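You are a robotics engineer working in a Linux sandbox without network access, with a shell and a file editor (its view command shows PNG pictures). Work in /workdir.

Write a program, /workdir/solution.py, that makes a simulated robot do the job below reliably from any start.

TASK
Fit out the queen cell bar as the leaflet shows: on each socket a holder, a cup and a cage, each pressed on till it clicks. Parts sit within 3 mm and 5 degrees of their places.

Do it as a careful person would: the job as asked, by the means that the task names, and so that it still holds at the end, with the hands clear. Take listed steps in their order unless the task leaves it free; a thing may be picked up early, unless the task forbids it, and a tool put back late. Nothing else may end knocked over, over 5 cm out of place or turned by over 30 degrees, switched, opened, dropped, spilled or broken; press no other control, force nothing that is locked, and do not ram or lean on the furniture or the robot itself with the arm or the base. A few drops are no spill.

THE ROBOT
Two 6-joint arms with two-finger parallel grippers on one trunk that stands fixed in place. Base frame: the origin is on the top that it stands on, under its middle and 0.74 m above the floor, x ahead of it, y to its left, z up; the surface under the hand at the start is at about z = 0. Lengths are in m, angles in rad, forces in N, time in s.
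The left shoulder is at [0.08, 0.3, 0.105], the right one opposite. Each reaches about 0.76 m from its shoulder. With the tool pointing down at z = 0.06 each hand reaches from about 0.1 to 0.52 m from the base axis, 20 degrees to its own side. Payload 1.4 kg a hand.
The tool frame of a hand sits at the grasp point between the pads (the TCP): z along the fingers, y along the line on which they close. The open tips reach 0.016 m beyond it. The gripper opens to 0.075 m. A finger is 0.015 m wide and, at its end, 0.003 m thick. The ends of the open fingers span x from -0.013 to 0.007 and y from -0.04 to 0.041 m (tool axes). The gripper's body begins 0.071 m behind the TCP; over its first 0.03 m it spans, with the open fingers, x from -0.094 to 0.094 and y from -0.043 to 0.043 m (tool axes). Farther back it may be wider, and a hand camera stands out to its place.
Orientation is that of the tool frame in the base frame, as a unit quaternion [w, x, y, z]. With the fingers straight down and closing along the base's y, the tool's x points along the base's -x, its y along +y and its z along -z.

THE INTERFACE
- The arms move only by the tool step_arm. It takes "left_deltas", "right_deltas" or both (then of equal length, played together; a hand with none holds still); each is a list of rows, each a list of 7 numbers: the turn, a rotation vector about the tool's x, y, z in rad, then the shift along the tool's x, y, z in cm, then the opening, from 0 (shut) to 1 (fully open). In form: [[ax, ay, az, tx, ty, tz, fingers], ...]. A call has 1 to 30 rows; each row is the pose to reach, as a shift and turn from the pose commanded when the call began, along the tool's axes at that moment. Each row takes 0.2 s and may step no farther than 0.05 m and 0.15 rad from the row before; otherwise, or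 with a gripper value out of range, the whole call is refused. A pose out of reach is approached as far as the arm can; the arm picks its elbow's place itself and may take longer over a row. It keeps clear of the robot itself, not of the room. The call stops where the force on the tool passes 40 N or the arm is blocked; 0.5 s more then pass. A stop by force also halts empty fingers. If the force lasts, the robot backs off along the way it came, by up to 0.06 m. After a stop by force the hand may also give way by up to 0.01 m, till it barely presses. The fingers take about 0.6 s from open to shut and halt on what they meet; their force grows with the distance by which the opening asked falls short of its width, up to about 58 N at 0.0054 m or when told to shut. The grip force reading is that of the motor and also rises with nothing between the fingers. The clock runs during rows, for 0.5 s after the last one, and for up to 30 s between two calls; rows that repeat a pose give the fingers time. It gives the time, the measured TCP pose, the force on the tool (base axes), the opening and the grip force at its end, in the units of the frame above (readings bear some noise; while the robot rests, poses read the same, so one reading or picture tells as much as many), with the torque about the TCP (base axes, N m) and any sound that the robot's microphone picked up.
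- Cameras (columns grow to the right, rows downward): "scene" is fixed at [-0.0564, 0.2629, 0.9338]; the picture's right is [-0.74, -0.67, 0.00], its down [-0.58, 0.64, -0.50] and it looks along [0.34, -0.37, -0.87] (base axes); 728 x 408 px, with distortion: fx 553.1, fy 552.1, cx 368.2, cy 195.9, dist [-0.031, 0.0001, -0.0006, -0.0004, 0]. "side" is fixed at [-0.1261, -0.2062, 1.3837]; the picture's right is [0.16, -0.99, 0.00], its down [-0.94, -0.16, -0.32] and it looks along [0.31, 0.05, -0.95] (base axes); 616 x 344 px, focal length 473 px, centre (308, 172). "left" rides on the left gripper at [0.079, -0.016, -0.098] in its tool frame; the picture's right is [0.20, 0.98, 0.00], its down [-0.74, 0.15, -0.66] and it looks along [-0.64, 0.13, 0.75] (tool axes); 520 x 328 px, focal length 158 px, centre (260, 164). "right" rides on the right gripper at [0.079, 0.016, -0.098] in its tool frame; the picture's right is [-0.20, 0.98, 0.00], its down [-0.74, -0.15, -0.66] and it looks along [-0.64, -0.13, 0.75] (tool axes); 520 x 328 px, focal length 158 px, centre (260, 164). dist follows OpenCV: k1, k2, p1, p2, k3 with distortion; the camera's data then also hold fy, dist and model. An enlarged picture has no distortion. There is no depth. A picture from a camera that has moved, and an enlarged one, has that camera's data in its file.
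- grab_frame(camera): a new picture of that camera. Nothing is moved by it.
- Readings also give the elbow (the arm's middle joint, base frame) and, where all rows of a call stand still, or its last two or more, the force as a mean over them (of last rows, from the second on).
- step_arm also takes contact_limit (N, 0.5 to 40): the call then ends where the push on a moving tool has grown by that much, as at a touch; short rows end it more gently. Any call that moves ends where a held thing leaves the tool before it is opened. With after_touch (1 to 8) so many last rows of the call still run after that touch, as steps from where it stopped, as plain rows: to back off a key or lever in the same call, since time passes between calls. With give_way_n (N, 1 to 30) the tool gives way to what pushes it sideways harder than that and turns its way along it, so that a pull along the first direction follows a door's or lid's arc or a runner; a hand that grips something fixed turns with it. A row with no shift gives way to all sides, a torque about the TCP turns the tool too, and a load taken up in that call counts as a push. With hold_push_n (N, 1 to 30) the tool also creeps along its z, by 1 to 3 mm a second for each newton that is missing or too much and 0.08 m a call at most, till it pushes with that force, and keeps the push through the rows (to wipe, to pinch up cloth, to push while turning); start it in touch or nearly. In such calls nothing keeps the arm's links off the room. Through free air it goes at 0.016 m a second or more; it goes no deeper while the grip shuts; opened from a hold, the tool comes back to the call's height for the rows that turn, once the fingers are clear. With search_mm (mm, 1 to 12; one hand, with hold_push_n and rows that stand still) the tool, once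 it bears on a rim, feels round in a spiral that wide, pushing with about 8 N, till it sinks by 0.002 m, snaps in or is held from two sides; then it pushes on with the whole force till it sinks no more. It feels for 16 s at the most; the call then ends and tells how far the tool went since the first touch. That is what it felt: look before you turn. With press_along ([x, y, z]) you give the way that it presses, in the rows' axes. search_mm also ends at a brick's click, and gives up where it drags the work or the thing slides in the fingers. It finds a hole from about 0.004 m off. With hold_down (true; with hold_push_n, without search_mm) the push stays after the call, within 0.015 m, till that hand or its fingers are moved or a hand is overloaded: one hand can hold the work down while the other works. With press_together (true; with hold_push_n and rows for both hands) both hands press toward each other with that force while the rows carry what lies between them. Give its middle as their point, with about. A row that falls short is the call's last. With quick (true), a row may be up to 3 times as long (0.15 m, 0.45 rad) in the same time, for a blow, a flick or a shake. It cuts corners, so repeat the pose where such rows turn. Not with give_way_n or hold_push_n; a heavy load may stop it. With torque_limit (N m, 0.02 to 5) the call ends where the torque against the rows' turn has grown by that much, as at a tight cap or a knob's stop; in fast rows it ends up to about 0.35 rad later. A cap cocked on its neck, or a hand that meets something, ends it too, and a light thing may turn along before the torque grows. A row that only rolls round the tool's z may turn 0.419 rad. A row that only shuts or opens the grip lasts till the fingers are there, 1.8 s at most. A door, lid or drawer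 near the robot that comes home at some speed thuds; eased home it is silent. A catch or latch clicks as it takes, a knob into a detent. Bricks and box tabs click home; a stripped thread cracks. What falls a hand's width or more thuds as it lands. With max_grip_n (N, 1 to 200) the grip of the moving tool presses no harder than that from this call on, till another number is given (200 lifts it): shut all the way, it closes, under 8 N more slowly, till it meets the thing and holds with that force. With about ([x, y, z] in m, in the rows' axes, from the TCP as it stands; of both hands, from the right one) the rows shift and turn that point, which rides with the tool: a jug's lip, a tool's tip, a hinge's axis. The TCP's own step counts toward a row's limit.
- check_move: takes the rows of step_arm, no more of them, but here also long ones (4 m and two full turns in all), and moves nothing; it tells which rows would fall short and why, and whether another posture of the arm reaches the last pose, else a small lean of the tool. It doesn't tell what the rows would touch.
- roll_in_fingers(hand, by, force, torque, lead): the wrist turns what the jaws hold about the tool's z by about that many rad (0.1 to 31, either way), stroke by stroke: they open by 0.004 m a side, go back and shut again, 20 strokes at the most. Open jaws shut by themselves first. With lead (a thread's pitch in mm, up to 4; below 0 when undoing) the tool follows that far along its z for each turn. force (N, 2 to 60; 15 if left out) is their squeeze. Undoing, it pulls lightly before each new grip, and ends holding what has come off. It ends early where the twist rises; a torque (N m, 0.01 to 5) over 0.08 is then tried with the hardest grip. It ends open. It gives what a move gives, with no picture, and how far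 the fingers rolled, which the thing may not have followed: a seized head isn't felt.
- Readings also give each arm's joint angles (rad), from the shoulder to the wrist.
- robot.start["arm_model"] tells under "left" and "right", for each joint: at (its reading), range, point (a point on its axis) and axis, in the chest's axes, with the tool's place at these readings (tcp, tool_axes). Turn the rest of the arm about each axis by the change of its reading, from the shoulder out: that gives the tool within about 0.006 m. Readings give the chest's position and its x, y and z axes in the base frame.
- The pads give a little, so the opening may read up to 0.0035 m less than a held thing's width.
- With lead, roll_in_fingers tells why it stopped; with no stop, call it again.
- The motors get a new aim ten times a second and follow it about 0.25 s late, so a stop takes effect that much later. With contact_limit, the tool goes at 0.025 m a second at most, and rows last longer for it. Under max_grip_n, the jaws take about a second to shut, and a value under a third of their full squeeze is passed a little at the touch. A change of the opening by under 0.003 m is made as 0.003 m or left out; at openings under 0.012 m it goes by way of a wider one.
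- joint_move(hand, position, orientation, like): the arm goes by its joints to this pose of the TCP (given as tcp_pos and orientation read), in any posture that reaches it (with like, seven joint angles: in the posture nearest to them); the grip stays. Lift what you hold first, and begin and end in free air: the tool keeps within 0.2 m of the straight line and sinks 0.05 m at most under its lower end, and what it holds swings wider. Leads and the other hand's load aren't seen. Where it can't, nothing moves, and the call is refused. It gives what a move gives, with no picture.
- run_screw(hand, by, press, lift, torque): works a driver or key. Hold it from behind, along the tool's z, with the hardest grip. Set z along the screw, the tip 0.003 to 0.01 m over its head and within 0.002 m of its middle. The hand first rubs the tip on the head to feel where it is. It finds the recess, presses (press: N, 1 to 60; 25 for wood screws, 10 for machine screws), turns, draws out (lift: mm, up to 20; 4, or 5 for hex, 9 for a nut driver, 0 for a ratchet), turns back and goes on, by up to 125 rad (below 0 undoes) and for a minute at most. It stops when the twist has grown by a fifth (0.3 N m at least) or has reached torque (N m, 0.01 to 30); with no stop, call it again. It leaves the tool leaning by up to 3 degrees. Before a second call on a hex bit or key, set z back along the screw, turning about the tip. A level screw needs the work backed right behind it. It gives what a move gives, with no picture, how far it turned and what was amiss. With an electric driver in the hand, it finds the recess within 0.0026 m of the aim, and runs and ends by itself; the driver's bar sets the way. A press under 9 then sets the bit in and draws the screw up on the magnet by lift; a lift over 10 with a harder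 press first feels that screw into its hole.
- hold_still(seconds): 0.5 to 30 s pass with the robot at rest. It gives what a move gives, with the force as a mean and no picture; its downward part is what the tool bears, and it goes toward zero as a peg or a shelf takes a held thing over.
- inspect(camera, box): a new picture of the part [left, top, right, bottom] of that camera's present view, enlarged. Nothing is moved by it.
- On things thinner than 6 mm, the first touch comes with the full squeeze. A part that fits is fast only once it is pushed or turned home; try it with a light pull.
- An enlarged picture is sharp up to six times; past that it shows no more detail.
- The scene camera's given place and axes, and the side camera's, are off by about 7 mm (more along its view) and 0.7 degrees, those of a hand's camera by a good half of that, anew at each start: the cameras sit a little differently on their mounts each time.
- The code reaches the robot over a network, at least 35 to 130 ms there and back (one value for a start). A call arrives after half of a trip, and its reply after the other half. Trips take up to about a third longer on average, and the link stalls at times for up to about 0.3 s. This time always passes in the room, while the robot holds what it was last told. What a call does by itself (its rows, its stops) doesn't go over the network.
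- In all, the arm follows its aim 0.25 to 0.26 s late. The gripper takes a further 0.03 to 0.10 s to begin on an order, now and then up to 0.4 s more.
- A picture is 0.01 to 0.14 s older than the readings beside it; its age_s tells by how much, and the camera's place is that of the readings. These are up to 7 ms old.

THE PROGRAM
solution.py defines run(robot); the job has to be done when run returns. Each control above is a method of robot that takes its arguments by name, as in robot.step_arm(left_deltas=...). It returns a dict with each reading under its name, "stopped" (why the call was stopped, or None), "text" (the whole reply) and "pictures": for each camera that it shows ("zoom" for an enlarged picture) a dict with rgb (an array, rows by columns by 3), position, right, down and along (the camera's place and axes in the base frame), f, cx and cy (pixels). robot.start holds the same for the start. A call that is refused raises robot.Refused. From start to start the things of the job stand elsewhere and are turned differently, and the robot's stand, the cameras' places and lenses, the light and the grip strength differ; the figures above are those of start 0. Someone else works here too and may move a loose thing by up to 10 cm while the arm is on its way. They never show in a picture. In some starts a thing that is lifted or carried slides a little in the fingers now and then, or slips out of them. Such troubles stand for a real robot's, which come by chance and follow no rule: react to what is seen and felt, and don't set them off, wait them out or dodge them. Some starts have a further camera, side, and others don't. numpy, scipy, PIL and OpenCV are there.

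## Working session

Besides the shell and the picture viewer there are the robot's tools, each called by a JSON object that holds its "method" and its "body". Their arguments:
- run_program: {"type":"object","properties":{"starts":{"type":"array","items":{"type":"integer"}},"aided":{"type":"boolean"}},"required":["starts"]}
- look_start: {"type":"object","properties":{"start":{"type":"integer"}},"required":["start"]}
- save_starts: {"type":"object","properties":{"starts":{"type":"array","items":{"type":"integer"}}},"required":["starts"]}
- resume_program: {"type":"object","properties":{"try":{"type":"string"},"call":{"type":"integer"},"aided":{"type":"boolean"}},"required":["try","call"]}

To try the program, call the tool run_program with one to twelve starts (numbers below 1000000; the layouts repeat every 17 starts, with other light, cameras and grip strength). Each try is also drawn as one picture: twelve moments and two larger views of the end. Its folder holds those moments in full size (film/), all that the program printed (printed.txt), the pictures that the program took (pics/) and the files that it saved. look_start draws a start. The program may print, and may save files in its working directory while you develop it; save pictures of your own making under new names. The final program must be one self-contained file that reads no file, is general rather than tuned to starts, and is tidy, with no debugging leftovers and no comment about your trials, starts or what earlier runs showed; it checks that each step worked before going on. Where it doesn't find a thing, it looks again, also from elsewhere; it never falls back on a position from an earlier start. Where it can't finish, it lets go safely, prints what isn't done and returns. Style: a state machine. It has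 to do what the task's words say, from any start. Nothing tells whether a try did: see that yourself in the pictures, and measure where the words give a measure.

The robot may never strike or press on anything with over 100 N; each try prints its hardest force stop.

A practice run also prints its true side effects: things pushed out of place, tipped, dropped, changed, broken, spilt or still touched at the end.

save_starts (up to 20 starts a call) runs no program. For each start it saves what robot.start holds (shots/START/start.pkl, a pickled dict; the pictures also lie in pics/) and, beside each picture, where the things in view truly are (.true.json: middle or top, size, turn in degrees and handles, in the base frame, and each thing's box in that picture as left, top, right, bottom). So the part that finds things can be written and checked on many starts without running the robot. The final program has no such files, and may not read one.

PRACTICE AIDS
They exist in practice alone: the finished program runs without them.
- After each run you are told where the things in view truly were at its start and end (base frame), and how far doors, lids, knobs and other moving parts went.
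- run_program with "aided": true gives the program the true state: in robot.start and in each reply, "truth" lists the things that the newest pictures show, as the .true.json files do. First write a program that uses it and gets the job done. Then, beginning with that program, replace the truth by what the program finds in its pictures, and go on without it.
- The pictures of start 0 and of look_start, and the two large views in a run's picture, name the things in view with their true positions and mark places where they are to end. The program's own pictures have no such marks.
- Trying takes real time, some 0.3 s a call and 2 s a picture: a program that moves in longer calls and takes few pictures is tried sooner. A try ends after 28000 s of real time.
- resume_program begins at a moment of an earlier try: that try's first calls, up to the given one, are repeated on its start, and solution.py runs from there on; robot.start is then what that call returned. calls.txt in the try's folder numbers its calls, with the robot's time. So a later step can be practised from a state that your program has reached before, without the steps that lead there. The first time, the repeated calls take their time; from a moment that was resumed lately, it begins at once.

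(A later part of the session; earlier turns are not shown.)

```bash
cd /workdir; ls; wc -l src/* dev/*; cat src/h_job.py
```

```text
build.py
dev
exp
mont.py
pics
runs
shots
solution.py
src
src_bak1
start0
truth.py
v
     218 src/a_geometry.py
     395 src/b_vision.py
     199 src/c_calib.py
     216 src/d_arm.py
     252 src/e_finding.py
     158 src/f_room.py
     231 src/g_planner.py
     467 src/h_job.py
      14 dev/an1.py
      32 dev/an2.py
      26 dev/an3.py
      22 dev/an4.py
     453 dev/approach.pkl
       3 dev/brief.sh
    6684 dev/checks.npz
    3349 dev/checks.pkl
      49 dev/common.py
      38 dev/episodes.py
      42 dev/fing.py
      43 dev/geo.py
      58 dev/geo2.py
      40 dev/geo3.py
      39 dev/kin.py
      10 dev/mkroom.py
     163 dev/old_geometry.py
      24 dev/pics.py
      17 dev/room0.pkl
      28 dev/room1.pkl
      18 dev/room11.pkl
      21 dev/room14.pkl
      20 dev/room15.pkl
      24 dev/room3.pkl
      17 dev/room4.pkl
      28 dev/room7.pkl
       1 dev/selfx.npy
       9 dev/sub.py
      10 dev/t1.py
      20 dev/t10.py
       8 dev/t2.py
       5 dev/t20.py
      19 dev/t21.py
      14 dev/t22.py
      15 dev/t23.py
      31 dev/t24.py
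      32 dev/t25.py
      12 dev/t26.py
      19 dev/t27.py
       8 dev/t28.py
      21 dev/t3.py
      15 dev/t30.py
       8 dev/t31.py
      21 dev/t32.py
      12 dev/t33.py
       9 dev/t34.py
      12 dev/t35.py
      12 dev/t36.py
      22 dev/t37.py
      21 dev/t38.py
      13 dev/t39.py
      14 dev/t4.py
      24 dev/t40.py
       5 dev/t41.py
       9 dev/t5.py
      16 dev/t6.py
      13 dev/t7.py
      21 dev/t8.py
      13 dev/t9.py
     113 dev/trace.py
   13995 total


# ---------------------------------------------------------------- the job

# Where a hand looks from: degrees inward, radius, height, tilt, lean and roll.
LOOKOUTS = np.array([(0, 0.22, 0.16, 0, 0, 0), (0, 0.31, 0.13, -0.05, -0.3, 0.4), (30, 0.32, 0.13, 0, 0.25, -0.5),
                     (55, 0.33, 0.14, 0, -0.2, 0.3), (65, 0.19, 0.13, -0.15, 0, -0.4), (30, 0.2, 0.12, 0.35, 0, 0.6),
                     (30, 0.22, 0.1, -0.1, 0.35, 0), (-35, 0.3, 0.15, 0, 0, -0.3), (-60, 0.19, 0.13, -0.2, 0, 0.3)])


class Job:
    """The state machine: each state is a method that returns the next one.

    survey -> choose -> approach -> grasp -> carry -> set_down -> choose ...
                                                   -> align -> press -> release -> choose ...
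    A part that is missing leads to search, a press without a click to withdraw or regrip,
    a move that is cut short to recover.
    """

    MOST_VISITS = {"survey": 3, "search": 12, "choose": 200, "grasp": 80, "carry": 200, "press": 70, "recover": 25}

    def __init__(self, robot):
        self.arms = [Arm(robot, side) for side in ("right", "left")]
        self.room, self.arm = Room(self.arms), self.arms[0]
        self.bar = self.free = None
        self.part = None           # the loose part that is to be taken
        self.seen = None           # that part, as the hand's camera last saw it
        self.held = None           # the part in the fingers, in the tool's frame
        self.stance = None         # the pose that the tool is heading for
        self.site = None           # the socket's place and the bar's axes, as the hand's camera last saw them
        self.shunned = []          # postures in which something has failed
        self.searched = False      # whether the table was searched since a part last went missing
        self.doubts = 0            # how often the held part was unseen or missed its socket
        self.regrips = 0           # how often it was gripped anew on its socket
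        self.visits = Counter()

    def work(self):
        state = self.survey
        while state:
            name = state.__name__
            self.visits[name] += 1
            if self.visits[name] > self.MOST_VISITS.get(name, np.inf):
                state = self.finish
            dev_state(self, state)  # DEV
            try:
                state = state()
            except Interrupted:
                state = None if state == self.finish else self.recover
        for kind, needed in zip(KINDS, range(1, 4)):
            if (self.room.filled < needed).any():
                print(f"Not done: no {kind.name} on sockets {(np.flatnonzero(self.room.filled < needed) + 1).tolist()}.")

    # ------------------------------------------------------------ helpers

    def planner(self, part):
        return Planner(self.room, part.kind, self.shunned, part.tries)

    def shun(self, barred=False):
        self.shunned.append((self.stance.arm, self.stance.hover(), barred))

    def stance_is_clear(self):
        """Ask the robot whether the stance keeps off its body; one that doesn't is barred."""
        stance = self.stance
        clear = all(stance.arm.clear_of_body(stance.posture(height)) for height in (-0.002, stance.rise))
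        if not clear:
            trace("  barred")  # DEV
            self.shun(barred=True)
        return clear

    def travel(self, goal):
        """Take the arm that is out to a posture; False if there is no clear way."""
        route = self.room.route(self.arm, goal, hand_spheres(self.arm.chain, self.arm.gap, self.held))
        if route:
            self.arm.go(*route)
        return bool(route)

    def park(self):
        if not self.travel(self.arm.home):
            self.arm.rise(0.06)
            return self.travel(self.arm.home)
        return True

    def bring_out(self, arm):
        """Make this the arm that is out; the other one waits at home."""
        if arm is not self.arm and self.park():
            self.arm = arm
        return arm is self.arm

    def follow(self, reach, ground=None):
        """Measure the part that is to be taken anew; the table's height is known if it was touched."""
        seen, kind = self.seen, self.seen.kind
        view = self.arm.close_view(seen.ends, kind.radius + reach + 0.002)
        _, centre, axes = best_match(view, kind, [(seen.centre, frame_of(seen.axis))], [reach, reach, 0.002])
        slope = 0.004 if is_standing(seen.axis) or kind is CUP else 0.03
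        expected = seen.centre if ground is None else np.r_[seen.centre[:2], ground + kind.lowest(seen.axis)]
        fit = Fit([view], kind, centre, axes, belief([0.01, 0.01, 0.002 if ground is None else 0.0003],
                                                     [slope, slope, 0.1]), expected=expected)
        dev_fit(self, "follow", view, fit)  # DEV
        self.seen = seen.at(fit.centre, fit.axis)
        return fit.support > 0.45

    def shut_on(self, part):
        """Shut the fingers on a part that is between them; False if they don't meet it."""
        self.arm.fingers(0.0, part.kind.squeeze)
        if min(abs(self.arm.gap + 0.0008 - width) for width in (2 * part.kind.radius, part.kind.length)) > 0.002:
            return False
        held = part.in_tool(*self.arm.pose())
        self.held = held.at(held.centre * [1, 0, 1], unit(held.axis * ([1, 0, 1] if abs(held.axis[1]) < 0.7 else [0, 1, 0])))
        return True

    def still_held(self):
        """Whether the fingers are on the part; one that they have lost is looked for."""
        if self.held and self.arm.gap < 1.4 * self.held.kind.radius:
            trace("  LOST", self.arm.gap)  # DEV
            self.held, self.searched = None, False
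        return bool(self.held)

    def watch_held(self):
        """See whether the held part has slid or turned in the fingers, and if so how it lies now."""
        held, kind = self.held, self.held.kind
        view = self.arm.close_view(held.in_room(*self.arm.pose()).ends, kind.radius + 0.008)
        fit = fit_in_fingers(view, held)
        dev_fit(self, "held", view, fit)  # DEV
        if fit.support < 0.45:
            fits = [fit_in_fingers(view, guess) for guess in slips(view, held)]
            fit = max([fit, *fits], key=lambda other: other.support - 0.15 * (other is not fit))
            dev_fit(self, "held2", view, fit)  # DEV
        now = held.at(fit.centre, fit.axis).in_tool(view.tcp, view.tool)
        if fit.support < 0.3:
            self.doubts += 1
        elif np.linalg.norm(now.centre - held.centre) > 0.002 or angle_between(now.axis, held.axis) > 0.04:
            trace("  SLID", (now.centre - held.centre) * 1e3, np.degrees(angle_between(now.axis, held.axis)))  # DEV
            self.held = now
        return view

    def measure_site(self, reach, views=()):
        """See where the socket is; False if the bar doesn't show there."""
        (place, axes), shape = self.site, Bar(self.stance.socket)
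        view = self.arm.close_view(place + np.outer([-0.075, 0.075], axes[:, 0]), 0.02)
        shift = place - self.room.sockets[self.stance.socket]
        blockers = [part.at(part.centre + shift, UP) for part in self.room.fitted()]
        blockers += [self.held.in_room(view.tcp, view.tool)] if self.held else []
        _, centre, _ = best_match(view, shape, [(place, axes)], reach, blockers)
        fit = Fit([view, *views], shape, centre, axes, belief(0.006, 0.015), blockers)
        dev_fit(self, "site", view, fit, blockers)  # DEV
        if fit.support > 0.6:
            self.site = (fit.centre, fit.axes)
        return fit.support > 0.6

    def seat(self, kind):
        """Where the foot of a part is when it is home on the socket."""
        return self.site[0] + UP * (kind.seat - kind.length / 2 - Bar.TOP)

    def off_seat(self):
        """From the seat to the held part's foot."""
        return self.arm.locate(self.held.ends[0]) - self.seat(self.held.kind)

    def let_go(self, gap, rise):
        self.arm.command(self.arm.q)
        self.held = None
        self.arm.fingers(gap)
        self.arm.rise(rise)

    # ------------------------------------------------------------ states

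    def survey(self):
        """Look the table over with both hands, calibrate them on what they see, and chart the room."""
        views, chains = [], [arm.chain for arm in self.arms]
        for arm in self.arms:
            arm.go(arm.home)
            fingers = []
            for gap in (Arm.FULL_GAP, 0.025):
                arm.fingers(gap)
                fingers.append(arm.view_of(arm.picture(190, 110, 140)))
            arm.fingers(0.0)
            wide = []
            for lookout in LOOKOUTS[:None if arm.side == "right" else -2]:
                arm.go(arm.posture(*lookout + (self.visits["survey"] > 1) * RANDOM.normal(0, [5, 0, 0, 0.1, 0.1, 0.2])))
                wide.append(arm.wide_view())
            arm.go(arm.home)
            arm.white[:] = white_of([view.pixels for view in wide])
            support = find_mount(arm.chain, fingers)
            trace("mount", arm.side, support, arm.chain.mount_shift * 1e3)  # DEV
            views += wide
        dev_save("survey", self, views)  # DEV
        rough_calibration(chains, views)
        mosaic = Mosaic(views)
        bar = mosaic.bar()
        if bar is None:
            return self.survey
        self.room.loose = mosaic.parts(KINDS, bar)
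        fine_calibration(chains, mosaic, bar, self.room.loose)
        mosaic = Mosaic(views)
        self.bar, self.free = mosaic.bar() or bar, mosaic.free
        self.room.chart(self.free, self.bar)
        dev_survey(self)  # DEV
        return self.choose

    def search(self):
        """Look the table over again, from new places that are clear."""
        views = []
        for arm in sorted(self.arms, key=lambda arm: arm is not self.arm):
            if not self.bring_out(arm):
                continue
            arm.fingers(0.0)
            for lookout in LOOKOUTS:
                varied = lookout + RANDOM.normal(0, [9, 0.025, 0.015, 0.12, 0.12, 0.35], (30, 6))
                goals = np.array([arm.posture(*row) for row in varied])
                goals = goals[arm.chain.slack(goals) > 0.05]
                goals = goals[self.room.clearances(arm, goals, hand_spheres(arm.chain, 0.0)).min(0) > 0.03]
                if len(goals) and self.travel(goals[0]):
                    views.append(arm.wide_view())
        dev_save("search", self, views)  # DEV
        if views:
            mosaic = Mosaic(views)
            found = mosaic.parts(KINDS[self.room.filled.min():], self.bar, self.room.fitted())
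            for part in self.room.loose:
                same = [new for new in found if new.kind is part.kind and np.linalg.norm(new.centre - part.centre) < 0.015]
                if same:
                    same[0].tries = part.tries
                elif mosaic.free[Plan.cell(part.centre)] < 0.5:
                    found.append(part)
            self.room.loose, self.free = found, np.maximum(self.free, mosaic.free)
            self.room.chart(self.free, self.bar)
        self.searched = True
        dev_survey(self)  # DEV
        return self.choose

    def choose(self):
        """Pick the next part: first all holders, then all cups, then all cages."""
        stage = self.room.filled.min()
        if stage == len(KINDS):
            return self.finish
        known = Counter(part.kind for part in self.room.loose)
        if not self.searched and any(known[kind] < (self.room.filled <= k).sum() for k, kind in enumerate(KINDS)):
            return self.search
        parts = [part for part in self.room.loose if part.kind is KINDS[stage]]
        begun = [[part] for part in parts if part.tries.any()]
        for group in begun + [[part for part in parts if not part.tries.any()]]:
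            choice = group and self.planner(group[0]).pick(group, self.arm)
            if choice:
                self.part, self.stance = choice
                dev_plan(self, self.part)  # DEV
                return self.approach if self.stance_is_clear() else self.choose
        return self.search

    def approach(self):
        """Go over the part, and see that it lies as it did."""
        part, kind = self.part, self.part.kind
        if self.bring_out(self.stance.arm):
            self.arm.fingers(self.stance.gap)
        if self.arm is not self.stance.arm or not self.travel(self.stance.hover()):
            trace("  no route")  # DEV
            self.shun()
            return self.choose
        view = self.arm.close_view(part.ends, kind.radius + 0.02)
        seen = recognise([view], kind, part.centre, 0.016)
        dev_seen(self, view, part, seen)  # DEV
        if seen is None:
            self.room.loose.remove(part)
            self.searched = False
            self.shun()
            return self.choose
        evidence = seen.evidence + min(part.evidence, 0.5) * seen.axis @ part.axis
        part.evidence, axis = abs(evidence), seen.axis * (1 if evidence >= 0 else -1)
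        if np.linalg.norm(seen.centre - part.centre) > 0.009 or angle_between(axis, part.axis) > 0.25:
            part.centre, part.axis = np.r_[seen.centre[:2], kind.lowest(axis)], axis
            return self.choose
        self.seen = part.at(seen.centre, UP * np.sign(axis[2]) if is_standing(axis) else axis)
        return self.grasp

    def grasp(self):
        """Go down on the part by sight, shut the fingers on it and lift it."""
        arm, part, kind, stance = self.arm, self.part, self.part.kind, self.stance
        grip = part.in_tool(stance.p, stance.R).centre
        standing = is_standing(part.axis)

        def move(height, sideways, upward):
            R = stance.R if standing else turn_onto(part.axis, self.seen.axis) @ stance.R
            arm.place(grip, self.seen.centre + UP * height, R, sideways, upward, rounds=4)

        move(0.022, 0.0015, 0.002)
        found, ground = self.follow(0.004), None
        if found and kind is CUP and not standing:
            spheres = hand_spheres(arm.chain, arm.gap)
            lowest = spheres[np.argmin(spheres[:, :3] @ stance.R[2] - spheres[:, 3])]
            move(0.005, 0.0015, 0.0015)
            if arm.touch(lowest[:3], 0.01):
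                ground = arm.locate(lowest[:3])[2] - lowest[3]
                found = self.follow(0.003, ground)
        elif found:
            move(0.0, 0.001, 0.001)
            found = self.follow(0.003)
        if found:
            move(0.0, 0.001, 0.001)
            found = self.follow(0.002, ground)
        found = found and self.shut_on(self.seen)
        trace("  grip", found, arm.gap, "want", grip * 1e3, "seen", self.seen.in_tool(*arm.pose()).centre * 1e3)  # DEV
        if not found:
            self.let_go(stance.gap, stance.rise)
            self.shun()
            return self.choose
        self.doubts = self.regrips = 0
        self.room.loose.remove(part)
        arm.rise(stance.rise)
        if not self.still_held():
            return self.choose
        self.watch_held()
        return self.carry

    def carry(self):
        """Take the held part over a socket, or over the spot where it is to be set down."""
        before = self.held
        stance = self.planner(before).put(self.arm, before, may_insert=self.doubts < 2)
        if stance.cost == np.inf:
            return self.finish
        self.stance = stance
        dev_plan(self, before)  # DEV
        if not self.stance_is_clear():
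            return self.carry
        if not self.travel(stance.hover()):
            trace("  no route")  # DEV
            self.shun()
            return self.carry
        if not self.still_held():
            return self.choose
        self.watch_held()
        if np.linalg.norm(self.held.centre - before.centre) > 0.004 or angle_between(self.held.axis, before.axis) > 0.08:
            return self.carry
        return self.set_down if stance.socket is None else self.align

    def set_down(self):
        """Put the held part on the table, to take it anew."""
        arm, stance, kind = self.arm, self.stance, self.held.kind
        part = self.held.in_room(stance.p, stance.R)
        low = self.held.centre - stance.R[2] * kind.lowest(part.axis)
        spot = stance.p + stance.R @ low
        arm.place(low, spot + UP * 0.024, stance.R, 0.003, 0.003)
        arm.place(low, spot + UP * 0.007, stance.R, 0.003, 0.0015)
        arm.touch(low, 0.016)
        part = self.held.in_room(*arm.pose())
        part.axis = UP * np.sign(part.axis[2]) if is_standing(part.axis) else unit(part.axis * [1, 1, 0])
        part.centre[2] = kind.lowest(part.axis)
        self.room.loose.append(part)
        self.let_go(stance.gap, stance.rise)
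        return self.choose

    def align(self):
        """Bring the held part's foot just over its seat, by sight of both."""
        arm, kind = self.arm, self.held.kind
        self.site = (self.room.sockets[self.stance.socket], self.room.bar_axes)
        if not self.measure_site(0.012):
            self.shun()
            return self.carry
        low = kind.entry + 0.003
        for height in (low + 0.009, low, low, low, low, low):
            R = turn_onto(self.stance.R @ self.held.axis, UP) @ self.stance.R
            arm.place(self.held.ends[0], self.seat(kind) + UP * height + dev_error(self), R, 0.0005 if height == low else 0.001,
                      0.0012, 0.015, rounds=5)
            if not self.still_held():
                return self.choose
            self.measure_site(0.003, [self.watch_held()])
            dev_miss(self, "align", self.off_seat())  # DEV
            if height == low and np.hypot(*(self.off_seat() - dev_error(self))[:2]) < 0.0006:
                break
        if np.hypot(*(self.off_seat() - dev_error(self))[:2]) > 0.0015:
            self.shun()
            return self.withdraw
        arm.clicks = 0
        return self.press

    def press(self):
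        """Press the held part down, harder and harder, till it clicks."""
        arm, held, kind, socket = self.arm, self.held, self.held.kind, self.stance.socket
        foot, line, R = held.ends[0], self.seat(kind) + dev_error(self), arm.pose()[1]
        arm.touch(foot, self.off_seat()[2] + 0.001)
        dev_look(self, "touched")  # DEV
        most = 30 if kind is HOLDER else min(20 + 5 * held.tries[socket], 30)
        for force in np.arange(10, most + 1, 5):
            if not arm.clicks:
                arm.push(foot, line, R, force)
                trace("  push", force, self.off_seat() * 1e3, arm.force, arm.clicks)  # DEV
            if force == 15 and not arm.clicks and self.off_seat()[2] > kind.entry - 0.002:
                dev_look(self, "on rim")  # DEV
                arm.feel_for_hole(12)
                line = arm.locate(foot)
                trace("  felt", self.off_seat() * 1e3, arm.force, arm.clicks)  # DEV
                if not arm.clicks and self.off_seat()[2] > kind.entry - 0.002:
                    dev_look(self, "still on rim")  # DEV
                    self.doubts += 1
                    return self.withdraw
        dev_look(self, "clicked" if arm.clicks else "no click")  # DEV
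        if arm.clicks:
            return self.release
        if kind is HOLDER:
            return self.regrip
        held.tries[socket] += 1
        return self.withdraw

    def regrip(self):
        """A holder that is half on would lift the bar: leave it there, and grip it anew, straight."""
        arm, kind, gap = self.arm, self.held.kind, self.stance.gap
        self.regrips += 1
        if self.regrips > 2:
            print(f"Not done: the {kind.name} on socket {self.stance.socket + 1} didn't click.")
            return self.release
        part = self.held.at(self.seat(kind) + UP * (kind.length / 2 + 0.0015), UP)
        grip = part.in_tool(self.stance.p + part.centre - self.room.part_on(self.stance.socket, kind).centre, self.stance.R)
        self.let_go(gap, 0.0)
        arm.place(grip.centre, part.centre, self.stance.R, 0.0007, 0.001, 0.015, rounds=5)
        if self.shut_on(part):
            return self.press
        self.searched = False
        self.let_go(gap, self.stance.rise)
        return self.choose

    def withdraw(self):
        """Lift the held part off the socket that didn't take it."""
        self.arm.command(self.arm.q)
        self.arm.rise(self.stance.rise - self.off_seat()[2])
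        if not self.still_held():
            return self.choose
        self.watch_held()
        return self.carry

    def release(self):
        """Let go of the part that has clicked, and see that it sits on its socket."""
        kind, socket = self.held.kind, self.stance.socket
        self.let_go(self.stance.gap, self.stance.rise + 0.005)
        self.room.filled[socket] += 1
        self.measure_site(0.003)
        part = Part(kind, self.seat(kind) + UP * kind.length / 2, UP)
        view = self.arm.close_view(part.ends, kind.radius + 0.006)
        fit = Fit([view], kind, part.centre, frame_of(UP), belief(0.002, 0.03))
        dev_fit(self, "seated", view, fit)  # DEV
        dev_miss(self, "seated", fit.centre - part.centre, kind)  # DEV
        return self.choose

    def recover(self):
        """Take the push off after a move that was cut short, and get clear."""
        if self.bar is None:
            return self.survey
        self.arm.command(self.arm.q)
        was_held = self.held
        if self.stance and bool(was_held) == self.still_held():
            self.shun()
        if was_held and not self.held or self.arm.gap < 0.03 and not self.held and self.stance:
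            self.arm.fingers(self.stance.gap)
        self.arm.rise(0.025)
        return self.carry if self.held else self.choose

    def finish(self):
        """Put down what is still held, and take the hands clear."""
        if self.still_held():
            self.stance = self.planner(self.held).put(self.arm, self.held, may_insert=False)
            if self.stance.cost < np.inf and self.travel(self.stance.hover()):
                self.set_down()
            else:
                self.arm.touch(self.held.centre, 0.15)
                self.let_go(2 * self.held.kind.radius + 0.012, HOVER)
        if self.bar is not None:
            self.park()
        return None


def run(robot):
    Job(robot).work()
```

```bash
cd /workdir; cat src/d_arm.py src/e_finding.py
```

```text
# ---------------------------------------------------------------- one arm

class Interrupted(Exception):
    """A move that didn't get to its end."""


class Refusal(Interrupted):
    """A move that the robot didn't begin."""


class Arm:
    """Moves one arm in closed loop on its joint readings, and takes its camera's pictures."""

    FRICTION = np.array([0.006, 0.012, 0.016, 0.012, 0.012, 0.012])   # rad that a moving joint trails
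    STIFFNESS = np.array([80.0, 80.0, 80.0, 10.0, 10.0, 10.0])        # N m per rad
    FULL_GAP = 0.075

    def __init__(self, robot, side):
        start = robot.start
        self.robot, self.side = robot, side
        self.lens = start["pictures"][side]
        self.chain = Chain(start["arm_model"][side], np.array(start["chest position"]), self.lens)
        self.white = white_of([self.lens["rgb"]])
        self.trail = {1: self.FRICTION.copy(), -1: self.FRICTION.copy()}
        self.lag, self.clicks, self.gap = np.zeros(6), 0, start[side + "_finger_gap"]
        self.q = np.array(start[side + "_joint angles"])[Chain.JOINTS]
        self.aim, self.opening = self.q.copy(), 1.0
        self.home = self.posture(0, 0.22, 0.16)

    def posture(self, inward, radius, height, tilt=0.0, lean=0.0, roll=0.0):
        """Joint angles with the tool over the table, inward degrees from straight ahead."""
        sign = self.chain.sign
        turn = spun(sign * np.radians(inward), 2)
        R = turn @ spun(-tilt, 1) @ spun(sign * lean, 0) @ spun(sign * roll, 2) @ TOOL_DOWN
        return self.chain.solve(self.chain.base + turn @ [radius, 0, height], R)

    def call(self, control, **arguments):
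        try:
            reply = getattr(self.robot, control)(**arguments)
        except self.robot.Refused as refusal:
            trace("REFUSED", control, refusal)  # DEV
            raise Refusal(str(refusal)) from None
        heard = "".join(line for line in reply["text"].splitlines() if line.startswith("heard"))
        self.clicks += "snap" in heard or "click" in heard
        dev_call(self, control, reply, heard)  # DEV
        if self.side + "_joint angles" in reply:
            q = np.array(reply[self.side + "_joint angles"])[Chain.JOINTS]
            self.lag = np.where(np.abs(q - self.q) > 0.003, np.sign(q - self.q), self.lag)
            self.q, self.gap = q, reply[self.side + "_finger_gap"]
            self.force = reply[self.side + "_force"]  # DEV
        if reply.get("stopped"):
            raise Interrupted(reply["stopped"])
        return reply

    def pose(self):
        return self.chain.pose(self.q, self.lag)

    def locate(self, point):
        """Where a point of the tool frame is in the room."""
        p, R = self.pose()
        return p + R @ point

    def row(self, posture):
        """The row of step_arm that leads from the present aim to a posture."""
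        (p, goal), (R, axes), _, _ = self.chain.frames(np.array([self.aim, posture]))
        return [*rotvec(R.T @ axes).tolist(), *(100 * R.T @ (goal - p)).tolist(), self.opening]

    def clear_of_body(self, posture):
        """Whether the robot finds this posture clear of its own body."""
        text = self.call("check_move", **{self.side + "_deltas": [self.row(posture)]})["text"]
        return not ("robot's body" in text and "no clear posture" in text)

    def command(self, aim, rest=True):
        aim = np.clip(aim, self.chain.low, self.chain.high)
        p, R, _, _ = self.chain.frames(aim)
        row, before, self.aim = self.row(aim), self.aim, aim
        try:
            self.call("joint_move", hand=self.side, position=p.tolist(), like=np.insert(aim, 2, 0).tolist(),
                      orientation=np.roll(Rotation.from_matrix(R).as_quat(), 1).tolist())
        except Refusal:
            # Close to the robot's body, a short step goes as far as it can.
            if np.linalg.norm(row[:3]) > 0.14 or np.linalg.norm(row[3:6]) > 4.5:
                self.aim = before
                raise
            self.call("step_arm", **{self.side + "_deltas": [row]})
        if rest:
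            self.call("hold_still", seconds=0.5)

    def lead(self, way):
        """How far each aim must be ahead of a joint that is to move this way."""
        return (way > 0) * self.trail[1] - (way < 0) * self.trail[-1]

    def shift(self, change):
        way = np.sign(change)
        self.command(np.where(way != 0, self.q + change + self.lead(way), self.q + 0.6 * (self.aim - self.q)))
        for sign in (1, -1):
            behind = sign * (self.aim - self.q)
            learn = (way == sign) & (np.abs(behind - self.FRICTION) < 0.012)
            self.trail[sign] += 0.5 * learn * (behind - self.trail[sign])

    def go(self, *postures):
        """Go through these postures, straight by the joints from each to the next."""
        stops = [self.q]
        for posture in postures:
            span = np.abs(posture - stops[-1]).max()
            if span > 0.003:
                stops += list(np.linspace(stops[-1], posture, int(span / 0.7) + 2)[1:])
        for stop in stops[1:-1]:
            self.command(stop, rest=False)
        if len(stops) > 1:
            self.shift(np.where(np.abs(stops[-1] - self.q) > 0.003, stops[-1] - self.q, 0.0))

    def place(self, point, target, R, sideways=0.002, upward=0.002, turn=0.025, rounds=3):
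        """Bring a point of the tool frame to target, within these tolerances.

        A joint that moves ends a little off, so only those move that are worth it.
        """
        weight = 1 / np.array([sideways, sideways, upward, turn, turn, turn])
        for _ in range(rounds):
            p, now = self.pose()
            miss = weight * np.r_[target - p - now @ point, rotvec(R @ now.T)]
            if max(np.hypot(*miss[:2]), np.abs(miss[2:]).max()) < 1:
                return
            goal = self.chain.readings_for(target - R @ point, R)
            if np.abs(goal - self.q).max() > 0.06 and self.chain.slack(goal) > 0:
                self.go(goal)
                continue
            J = weight[:, None] * self.chain.jacobian(self.q, p + now @ point)
            options = []
            for moving in np.ndindex((2,) * 6):
                A = J * moving
                change = np.linalg.solve(A.T @ A + 20 * np.eye(6), A.T @ miss) * moving
                change = np.clip(self.q + np.clip(change, -0.1, 0.1), self.chain.low, self.chain.high) - self.q
                options.append((((J @ change - miss) ** 2).sum() + ((0.002 * A) ** 2).sum(), change * moving))
            change = min(options, key=lambda option: option[0])[1]
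            if not change.any():
                return
            self.shift(change)

    def rise(self, height):
        """Go straight up, the first part of the way more exactly."""
        p, R = self.pose()
        for lift in np.arange(height, 0, -0.018)[::-1]:
            self.place(np.zeros(3), p + UP * lift, R, 0.003, 0.003, 0.05, rounds=1)

    def downward(self, point):
        """The change of the joints that lowers a point by a metre, and the lead that it needs."""
        change = np.linalg.solve(self.chain.jacobian(self.q, self.locate(point)), np.r_[-UP, 0, 0, 0])
        return change, self.lead(np.sign(change) * (np.abs(change) > 0.3))

    def touch(self, point, most):
        """Lower a point of the tool till it is held up; False if it gets farther than most."""
        start, (change, lead) = self.q, self.downward(point)
        heights = [self.locate(point)[2]]
        for depth in np.arange(0.003, most + 0.009, 0.003):
            self.command(start + lead + change * depth)
            heights.append(self.locate(point)[2])
            if len(heights) > 3 and heights[-3] - heights[-1] < 0.002:
                trace("  touch", (np.array(heights) - heights[0]) * 1e3, self.force)  # DEV
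                self.command(self.q + lead)
                return True
            if heights[0] - heights[-1] > most:
                break
        trace("  NO touch", (np.array(heights) - heights[0]) * 1e3)  # DEV
        return False

    def push(self, point, line, R, force):
        """Press down on the vertical through line with a point of the tool, the tool's axes kept at R."""
        here = self.locate(point)
        goal = self.chain.readings_for(np.r_[line[:2], here[2]] - R @ point, R)
        goal = goal if np.abs(goal - self.q).max() < 0.2 else self.q
        torque = self.chain.jacobian(self.q, here)[:3].T @ (-UP * force)
        self.command(goal + self.downward(point)[1] * [0, 1, 1, 0, 0, 0] + torque / self.STIFFNESS)

    def feel_for_hole(self, force):
        """Press straight down, and let the robot feel round till what it holds sinks in."""
        self.command(self.q)
        reply = self.call("step_arm", **{self.side + "_deltas": [self.row(self.aim)] * 2}, hold_push_n=force,
                          search_mm=3, press_along=(-self.pose()[1][2]).tolist())
        trace("  feel", reply["text"][:600])  # DEV
        self.aim = self.q

    def fingers(self, gap, squeeze=None):
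        options = {"max_grip_n": squeeze} if squeeze else {}
        self.opening = min(gap / self.FULL_GAP, 1.0)
        self.call("step_arm", **{self.side + "_deltas": [self.row(self.aim)] * 3}, **options)

    def picture(self, left, top, width):
        box = [left, top, left + width, top + int(width * 164 / 260 + 0.5)]
        return self.call("inspect", camera=self.side, box=box)["pictures"]["zoom"]

    def view_of(self, picture):
        self.q = self.chain.readings_of(picture, self.q)
        return View(picture, self.white, self.chain, self.q, self.lag, self.gap)

    def wide_view(self):
        """The whole field of view at twice the resolution."""
        tiles = [[self.picture(x, y, 260) for x in (0, 260)] for y in (0, 164)]
        rgb = np.vstack([np.hstack([tile["rgb"] for tile in row]) for row in tiles])
        return self.view_of({**tiles[0][0], "rgb": rgb})

    def close_view(self, points, margin):
        """An enlarged view of these points with margin (m) around them."""
        p, R = self.pose()
        place, axes = self.chain.mount()
        local = (np.atleast_2d(points) - p - R @ place) @ R @ axes
        depth = np.maximum(local[:, 2:], 0.03)
        uv = local[:, :2] / depth * self.lens["f"] + [self.lens["cx"], self.lens["cy"]]
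        pad = margin * self.lens["f"] / depth
        low, high = (uv - pad).min(0), (uv + pad).max(0)
        width = int(np.clip(max((high - low) * [1, 260 / 164]), 87, 520))
        size = np.array([width, int(width * 164 / 260 + 0.5)])
        corner = np.clip(np.rint((low + high - size) / 2), 0, [520, 328] - size).astype(int)
        return self.view_of(self.picture(int(corner[0]), int(corner[1]), width))


# ---------------------------------------------------------------- finding the bar and the parts

class Part:
    """A part in the room or in a tool's frame.

    evidence tells how surely its axis points to its top, tries how often it went down on each
    socket without a click.
    """

    def __init__(self, kind, centre, axis, evidence=0.0):
        self.kind, self.centre, self.axis, self.evidence = kind, centre, axis, evidence
        self.tries = np.zeros(len(Bar.SOCKETS))

    @property
    def ends(self):
        """Its foot and its top."""
        return self.centre + np.outer([-0.5, 0.5], self.axis) * self.kind.length

    @property
    def cylinder(self):
        return np.r_[self.centre, self.axis, self.kind.length / 2, self.kind.radius]

    def at(self, centre, axis):
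        """The same part in another pose."""
        part = copy.copy(self)
        part.centre, part.axis = centre, axis
        return part

    def in_tool(self, p, R):
        return self.at(R.T @ (self.centre - p), R.T @ self.axis)

    def in_room(self, p, R):
        return self.at(p + R @ self.centre, R @ self.axis)


class Mosaic:
    """What a set of views shows of the table, laid on the plan."""

    def __init__(self, views):
        self.views, self.qualities = views, []
        self.free = np.zeros(Plan.SHAPE, np.float32)
        colours, pale, weights = 0.0, 0.0, np.full((2,) + Plan.SHAPE, 1e-3, np.float32)
        for view in views:
            layers, quality = from_above(view, [kind.name for kind in KINDS], 0.008)
            colours, weights[0] = colours + quality * np.array(layers), weights[0] + quality
            self.qualities.append((255 * quality).astype(np.uint8))
            layers, quality = from_above(view, ["holder"], Bar.TOP)
            pale, weights[1] = pale + quality * layers[0], weights[1] + quality
            layers, quality = from_above(view, ["table"], 0.0)
            self.free = np.maximum(self.free, layers[0] * (quality > 0.02))
            view.layers.clear()
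        self.bulky = cv2.morphologyEx((self.free < 0.5).astype(np.uint8), cv2.MORPH_OPEN, Plan.disc(0.05)) > 0
        self.colours, self.pale = dict(zip(KINDS, colours / weights[0])), pale / weights[1]

    def views_of(self, point, count):
        """The views that show a point best."""
        merits = [quality[Plan.cell(point)] / np.linalg.norm(view.place - point)
                  for view, quality in zip(self.views, self.qualities)]
        return [self.views[k].around(point) for k in np.argsort(merits)[::-1][:count] if merits[k] > 0]

    def bar(self):
        """The bar's fit, from its row of pale patches with table on either side; or None."""
        best = (0.0, None, None)
        for angle in np.radians(np.arange(-180, 0, 3)):
            along, across = stencil(angle, 0.19)
            gaps = np.abs(along % Bar.PITCH - Bar.PITCH / 2) < Bar.PITCH / 2 - Bar.PLATE
            patches = gaps & (along < Bar.HALF_LENGTH) & (across < Bar.HALF_WIDTH)
            dark = ~patches & (along < 0.19) & (across < 0.024)
            score = mean_under(self.pale, patches / patches.sum() - 1.5 * dark / dark.sum())
            cell = np.unravel_index(score.argmax(), Plan.SHAPE)
            if score[cell] > best[0]:
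                best = (score[cell], Plan.place(cell, Bar.TOP), spun(angle, 2))
        if best[0] < 0.15:
            return None
        views = sorted(self.views, key=lambda view: np.linalg.norm(view.place - best[1]))[:5]
        fit = Fit(views, Bar(), best[1], best[2], belief([0.006, 0.006, 0.003], [0.003, 0.003, 0.05]), reach=0.004)
        for view in views:
            view.layers.clear()
        return fit if fit.support > 0.3 else None

    def candidates(self, kind):
        """Places of the right colour and size for a kind of part, with the way that it may lie."""
        colour, found = self.colours[kind], []
        shapes = [(0.0, 0.0)] + [(a, kind.length / 2) for a in np.radians(np.arange(0, 180, 10)) if kind is CAGE]
        scores = []
        for angle, half in shapes:
            along, across = stencil(angle, half + kind.radius + 0.012)
            beyond = np.maximum(along - half, across - kind.radius) if half else np.hypot(along, across) - kind.radius
            inner, ring = beyond < -0.001, (beyond > 0.004) & (beyond < 0.011)
            scores.append(mean_under(colour, inner / inner.sum() - 1.5 * ring / ring.sum())
                          + 0.2 * mean_under(self.free, ring / ring.sum()))
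        which, score = np.argmax(scores, 0), np.max(scores, 0) * ~self.bulky
        while score.max() > 0.3 and len(found) < 12:
            cell = np.unravel_index(score.argmax(), Plan.SHAPE)
            angle, half = shapes[which[cell]]
            found.append((Plan.place(cell, 0.0), angle if half else None))
            Plan.draw(score, found[-1][0], heading(angle) * half, kind.radius + 0.004, 0)
        return found

    def parts(self, kinds, bar, blockers=()):
        """The parts of these kinds that are not on the bar, the largest first."""
        parts = []
        for kind in sorted(kinds, key=lambda kind: -kind.length):
            for place, angle in self.candidates(kind):
                views = self.views_of(place + UP * kind.radius, 3)
                on_bar = np.all(np.abs((place - bar.centre) @ bar.axes)[:2] < [Bar.HALF_LENGTH + 0.02, Bar.HALF_WIDTH])
                part = None if on_bar or not views else recognise(views, kind, place, 0.006, angle, blockers)
                if part and cylinder_distance(part.centre, [other.cylinder for other in parts]) > 0.3 * kind.radius:
                    parts.append(part)
        return parts


def stencil(angle, radius):
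    """Distances along and across a line through the middle of a square of plan cells."""
    n = int(radius / Plan.CELL + 0.5)
    x, y = np.mgrid[-n:n + 1, -n:n + 1] * Plan.CELL
    return np.abs(x * np.cos(angle) + y * np.sin(angle)), np.abs(y * np.cos(angle) - x * np.sin(angle))


def mean_under(image, weights):
    return cv2.filter2D(image, -1, weights.astype(np.float32), borderType=cv2.BORDER_CONSTANT)


def recognise(views, kind, place, reach, angle=None, blockers=()):
    """The part that rests near place, standing or lying; None if there is none."""
    ground = place * [1, 1, 0] + UP * max(0.0, place[2] - kind.length / 2)
    full = np.arange(0, (2 if kind is HOLDER else 1) * np.pi, np.pi / 12)
    angles = full if angle is None else angle + np.array([0.0, -0.15, 0.15])
    best, fits = 0.0, []
    for tilt, favour in kind.attitudes:
        axes = np.sin(tilt) * heading(angles if abs(np.cos(tilt)) < 0.9 else np.zeros(1)) + np.cos(tilt) * UP
        poses, trials = [(ground + UP * kind.lowest(axis), frame_of(axis)) for axis in axes], []
        for view in views:
            trials.append(match_at_rest(view, kind, poses, reach, blockers))
            if trials[-1][0] > 1.3:
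                poses = [(poses[0][0], trials[-1][1].axes)]
        merit = favour * sum(merit for merit, _ in trials)
        if merit > best:
            best, fits = merit, [fit for merit, fit in trials if merit > 1.05 and fit.support > 0.55]
    fits = [fit for fit in fits if colour_share(fit.views[0], kind, fit.centre, fit.axis) > 0.15 + 0.15 * fit.axis[2] ** 2]
    if not fits:
        return None
    axis = fits[0].axis
    evidence = 1.0 if kind is HOLDER else sum(top_evidence(fit) * np.sign(fit.axis @ axis) for fit in fits)
    return Part(kind, np.median([fit.centre for fit in fits], 0), axis if evidence >= 0 else -axis, abs(evidence))


def match_at_rest(view, kind, poses, reach, blockers):
    """(merit, fit) of the best of these resting poses; a lying cage may also slope."""
    height = poses[0][0][2]
    score, centre, axes = best_match(view, kind, poses, [reach, reach, 0.004], blockers)
    if kind is CAGE and abs(axes[2, 2]) < 0.5:
        poses = [(centre + UP * abs(slope) * 0.03, axes @ rot([turn, slope, 0]))
                 for turn in (0, -0.08, 0.08) for slope in (0, -0.1, 0.1, -0.22, 0.22)]
        score, centre, axes = best_match(view, kind, poses, 0.004, blockers)
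    if score < 0.2:
        return 0.0, None
    slope = 0.06 if kind is CAGE else 0.03
    fit = Fit([view], kind, centre, axes, belief([0.01, 0.01, 0.003], [slope, slope, 0.2]), blockers,
              expected=np.r_[centre[:2], height])
    return score + fit.support, fit


def colour_share(view, kind, centre, axis):
    """How much of a part's middle has the part's colour in a view."""
    spread = np.mgrid[-2:3, -2:3].reshape(2, -1).T / 2
    sideways = unit(np.cross(axis, centre - view.place))
    points = centre + spread @ [0.35 * kind.length * axis, 0.7 * kind.radius * sideways]
    points = points[~view.hidden_by_hand(points)]
    return view.sample(view.layer(kind.name), view.project(points)[0]).mean() if len(points) else 0.0


def top_evidence(fit):
    """From -1 to 1, positive if the fit's axis points to the part's top: a cup's open end, a cage's closed one."""
    view, kind, axis = fit.views[0], fit.shape, fit.axis
    end = np.sign((view.place - fit.centre) @ axis)
    middle = fit.centre + axis * end * kind.length / 2
    radii = np.r_[np.array([0.25, 0.5, 0.72]) * kind.bore, (kind.bore + kind.radius) / 2 - 0.0001]
    face = (radii[:, None, None] * heading(np.arange(0, 2 * np.pi, np.pi / 12))).reshape(-1, 3)
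    points = middle + face @ frame_of(axis).T
    uv, depth = view.project(points)
    shown = view.inside(uv) & ~view.hidden_by_hand(points)
    rim = np.arange(len(face)) >= 72
    if (shown & ~rim).sum() < 36 or (shown & rim).sum() < 8:
        return 0.0
    size = kind.bore * view.f / depth.mean() * abs(unit(view.place - middle) @ axis)
    light = np.log(view.sample(cv2.GaussianBlur(view.layer("rgb")[..., 0], (0, 0), 0.1 + size / 24), uv) + 1)
    if is_standing(axis):
        hollow = (np.median(light[shown & rim]) - np.median(light[shown & ~rim])) / 0.16
    else:
        plane, inner = face[shown & ~rim] + UP, light[shown & ~rim]
        shading = plane @ np.linalg.lstsq(plane, inner, rcond=None)[0]
        hollow = np.ptp(np.percentile([inner, inner - shading], [8, 92], axis=1), axis=0).min() / (0.04 if kind is CUP else 0.085)
    DEV_H[:] = [size, hollow]  # DEV
    return float(end * ramp(size, 1.5, 12.0) * np.clip(np.log(max(hollow, 0.1)) * 1.5, -1, 1) * (1 if kind is CUP else -1))
DEV_H = [0, 0]  # DEV


PAD = np.array([0.0, 0.0, 0.009])     # what a part turns about in the fingers (tool frame)


def fit_in_fingers(view, held):
    """Fit a held part, which can only slide downward and turn between the pads."""
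    part, R = held.in_room(view.tcp, view.tool), view.tool
    slide = np.r_[-0.003 * UP, 0, 0, 0]
    turn = 0.04 * np.r_[np.cross(R[:, 1], R @ (held.centre - PAD)), R[:, 1]]
    spread = np.outer(slide, slide) + np.outer(turn, turn) + np.linalg.inv(belief([3e-4, 6e-4, 3e-4], [0.012, 0.002, 0.012], R))
    return Fit([view], part.kind, part.centre, frame_of(part.axis), np.linalg.inv(spread), reach=0.001)


def slips(view, held):
    """The likeliest ways in which a held part may have slipped (tool frame)."""
    down = unit(-view.tool[2] * [1, 0, 1])
    frame = view.tool @ np.column_stack([np.cross([0, 1, 0], down), [0, 1, 0], down])
    matches = []
    for turn in spun(np.arange(-0.9, 0.91, 0.1), 1):
        guess = held.at(PAD + turn @ (held.centre - PAD) + 0.004 * down, turn @ held.axis).in_room(view.tcp, view.tool)
        matches.append(best_match(view, held.kind, [(guess.centre, frame_of(guess.axis))], [0.001, 0, 0.01], frame=frame))
    matches.sort(key=lambda match: -match[0])
    return [held.at(centre, axes[:, 2]).in_tool(view.tcp, view.tool) for _, centre, axes in matches[:3]]


def fine_calibration(chains, mosaic, bar, parts):
    """Improve the arms' errors, and the places of the bar and the parts, on their edges in every view."""
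    adjustment = Adjustment(chains)
    for part in parts:
        rest = part.kind.lowest(part.axis)
        mark = adjustment.add_mark(part.kind.name, np.r_[part.centre[:2], rest], 0.004 if part.kind is CAGE else 0.001)
        for view in mosaic.views_of(part.centre, 8):
            score, centre, axes = best_match(view, part.kind, [(part.centre, frame_of(part.axis))], [0.014, 0.014, 0.004])
            fit = Fit([view], part.kind, centre, axes, belief(0.006, 0.06))
            if score > 0.35 and fit.support > 0.8:
                adjustment.add_sighting(view, mark, fit.centre, 0.003, 0.03 if part.kind is CAGE else 1.0)
    sockets = bar.centre + np.outer(Bar.SOCKETS, bar.axes[:, 0])
    marks = [adjustment.add_mark("socket", np.r_[place[:2], Bar.TOP], 0.0005) for place in sockets]
    for view in mosaic.views:
        shown = view.inside(view.project(sockets)[0], 20) & ~view.hidden_by_hand(sockets)
        shown &= unit(sockets - view.place)[:, 2] < -0.55
        if shown.sum() > 1:
            score, centre, axes = best_match(view, Bar(), [(bar.centre, bar.axes)], [0.014, 0.014, 0.008])
            fit = Fit([view], Bar(), centre, axes, belief(0.006, 0.02), reach=0.003)
            for k in np.flatnonzero(shown & (score > 0.3) & (fit.support > 0.6)):
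                adjustment.add_sighting(view, marks[k], fit.centre + fit.axes[:, 0] * Bar.SOCKETS[k], 0.003, 0.02)
        view.layers.clear()
    adjustment.solve(5)
    for view in mosaic.views:
        view.update()
    for part, mark in zip(parts, adjustment.marks):
        part.centre = mark["place"]
    return adjustment
```

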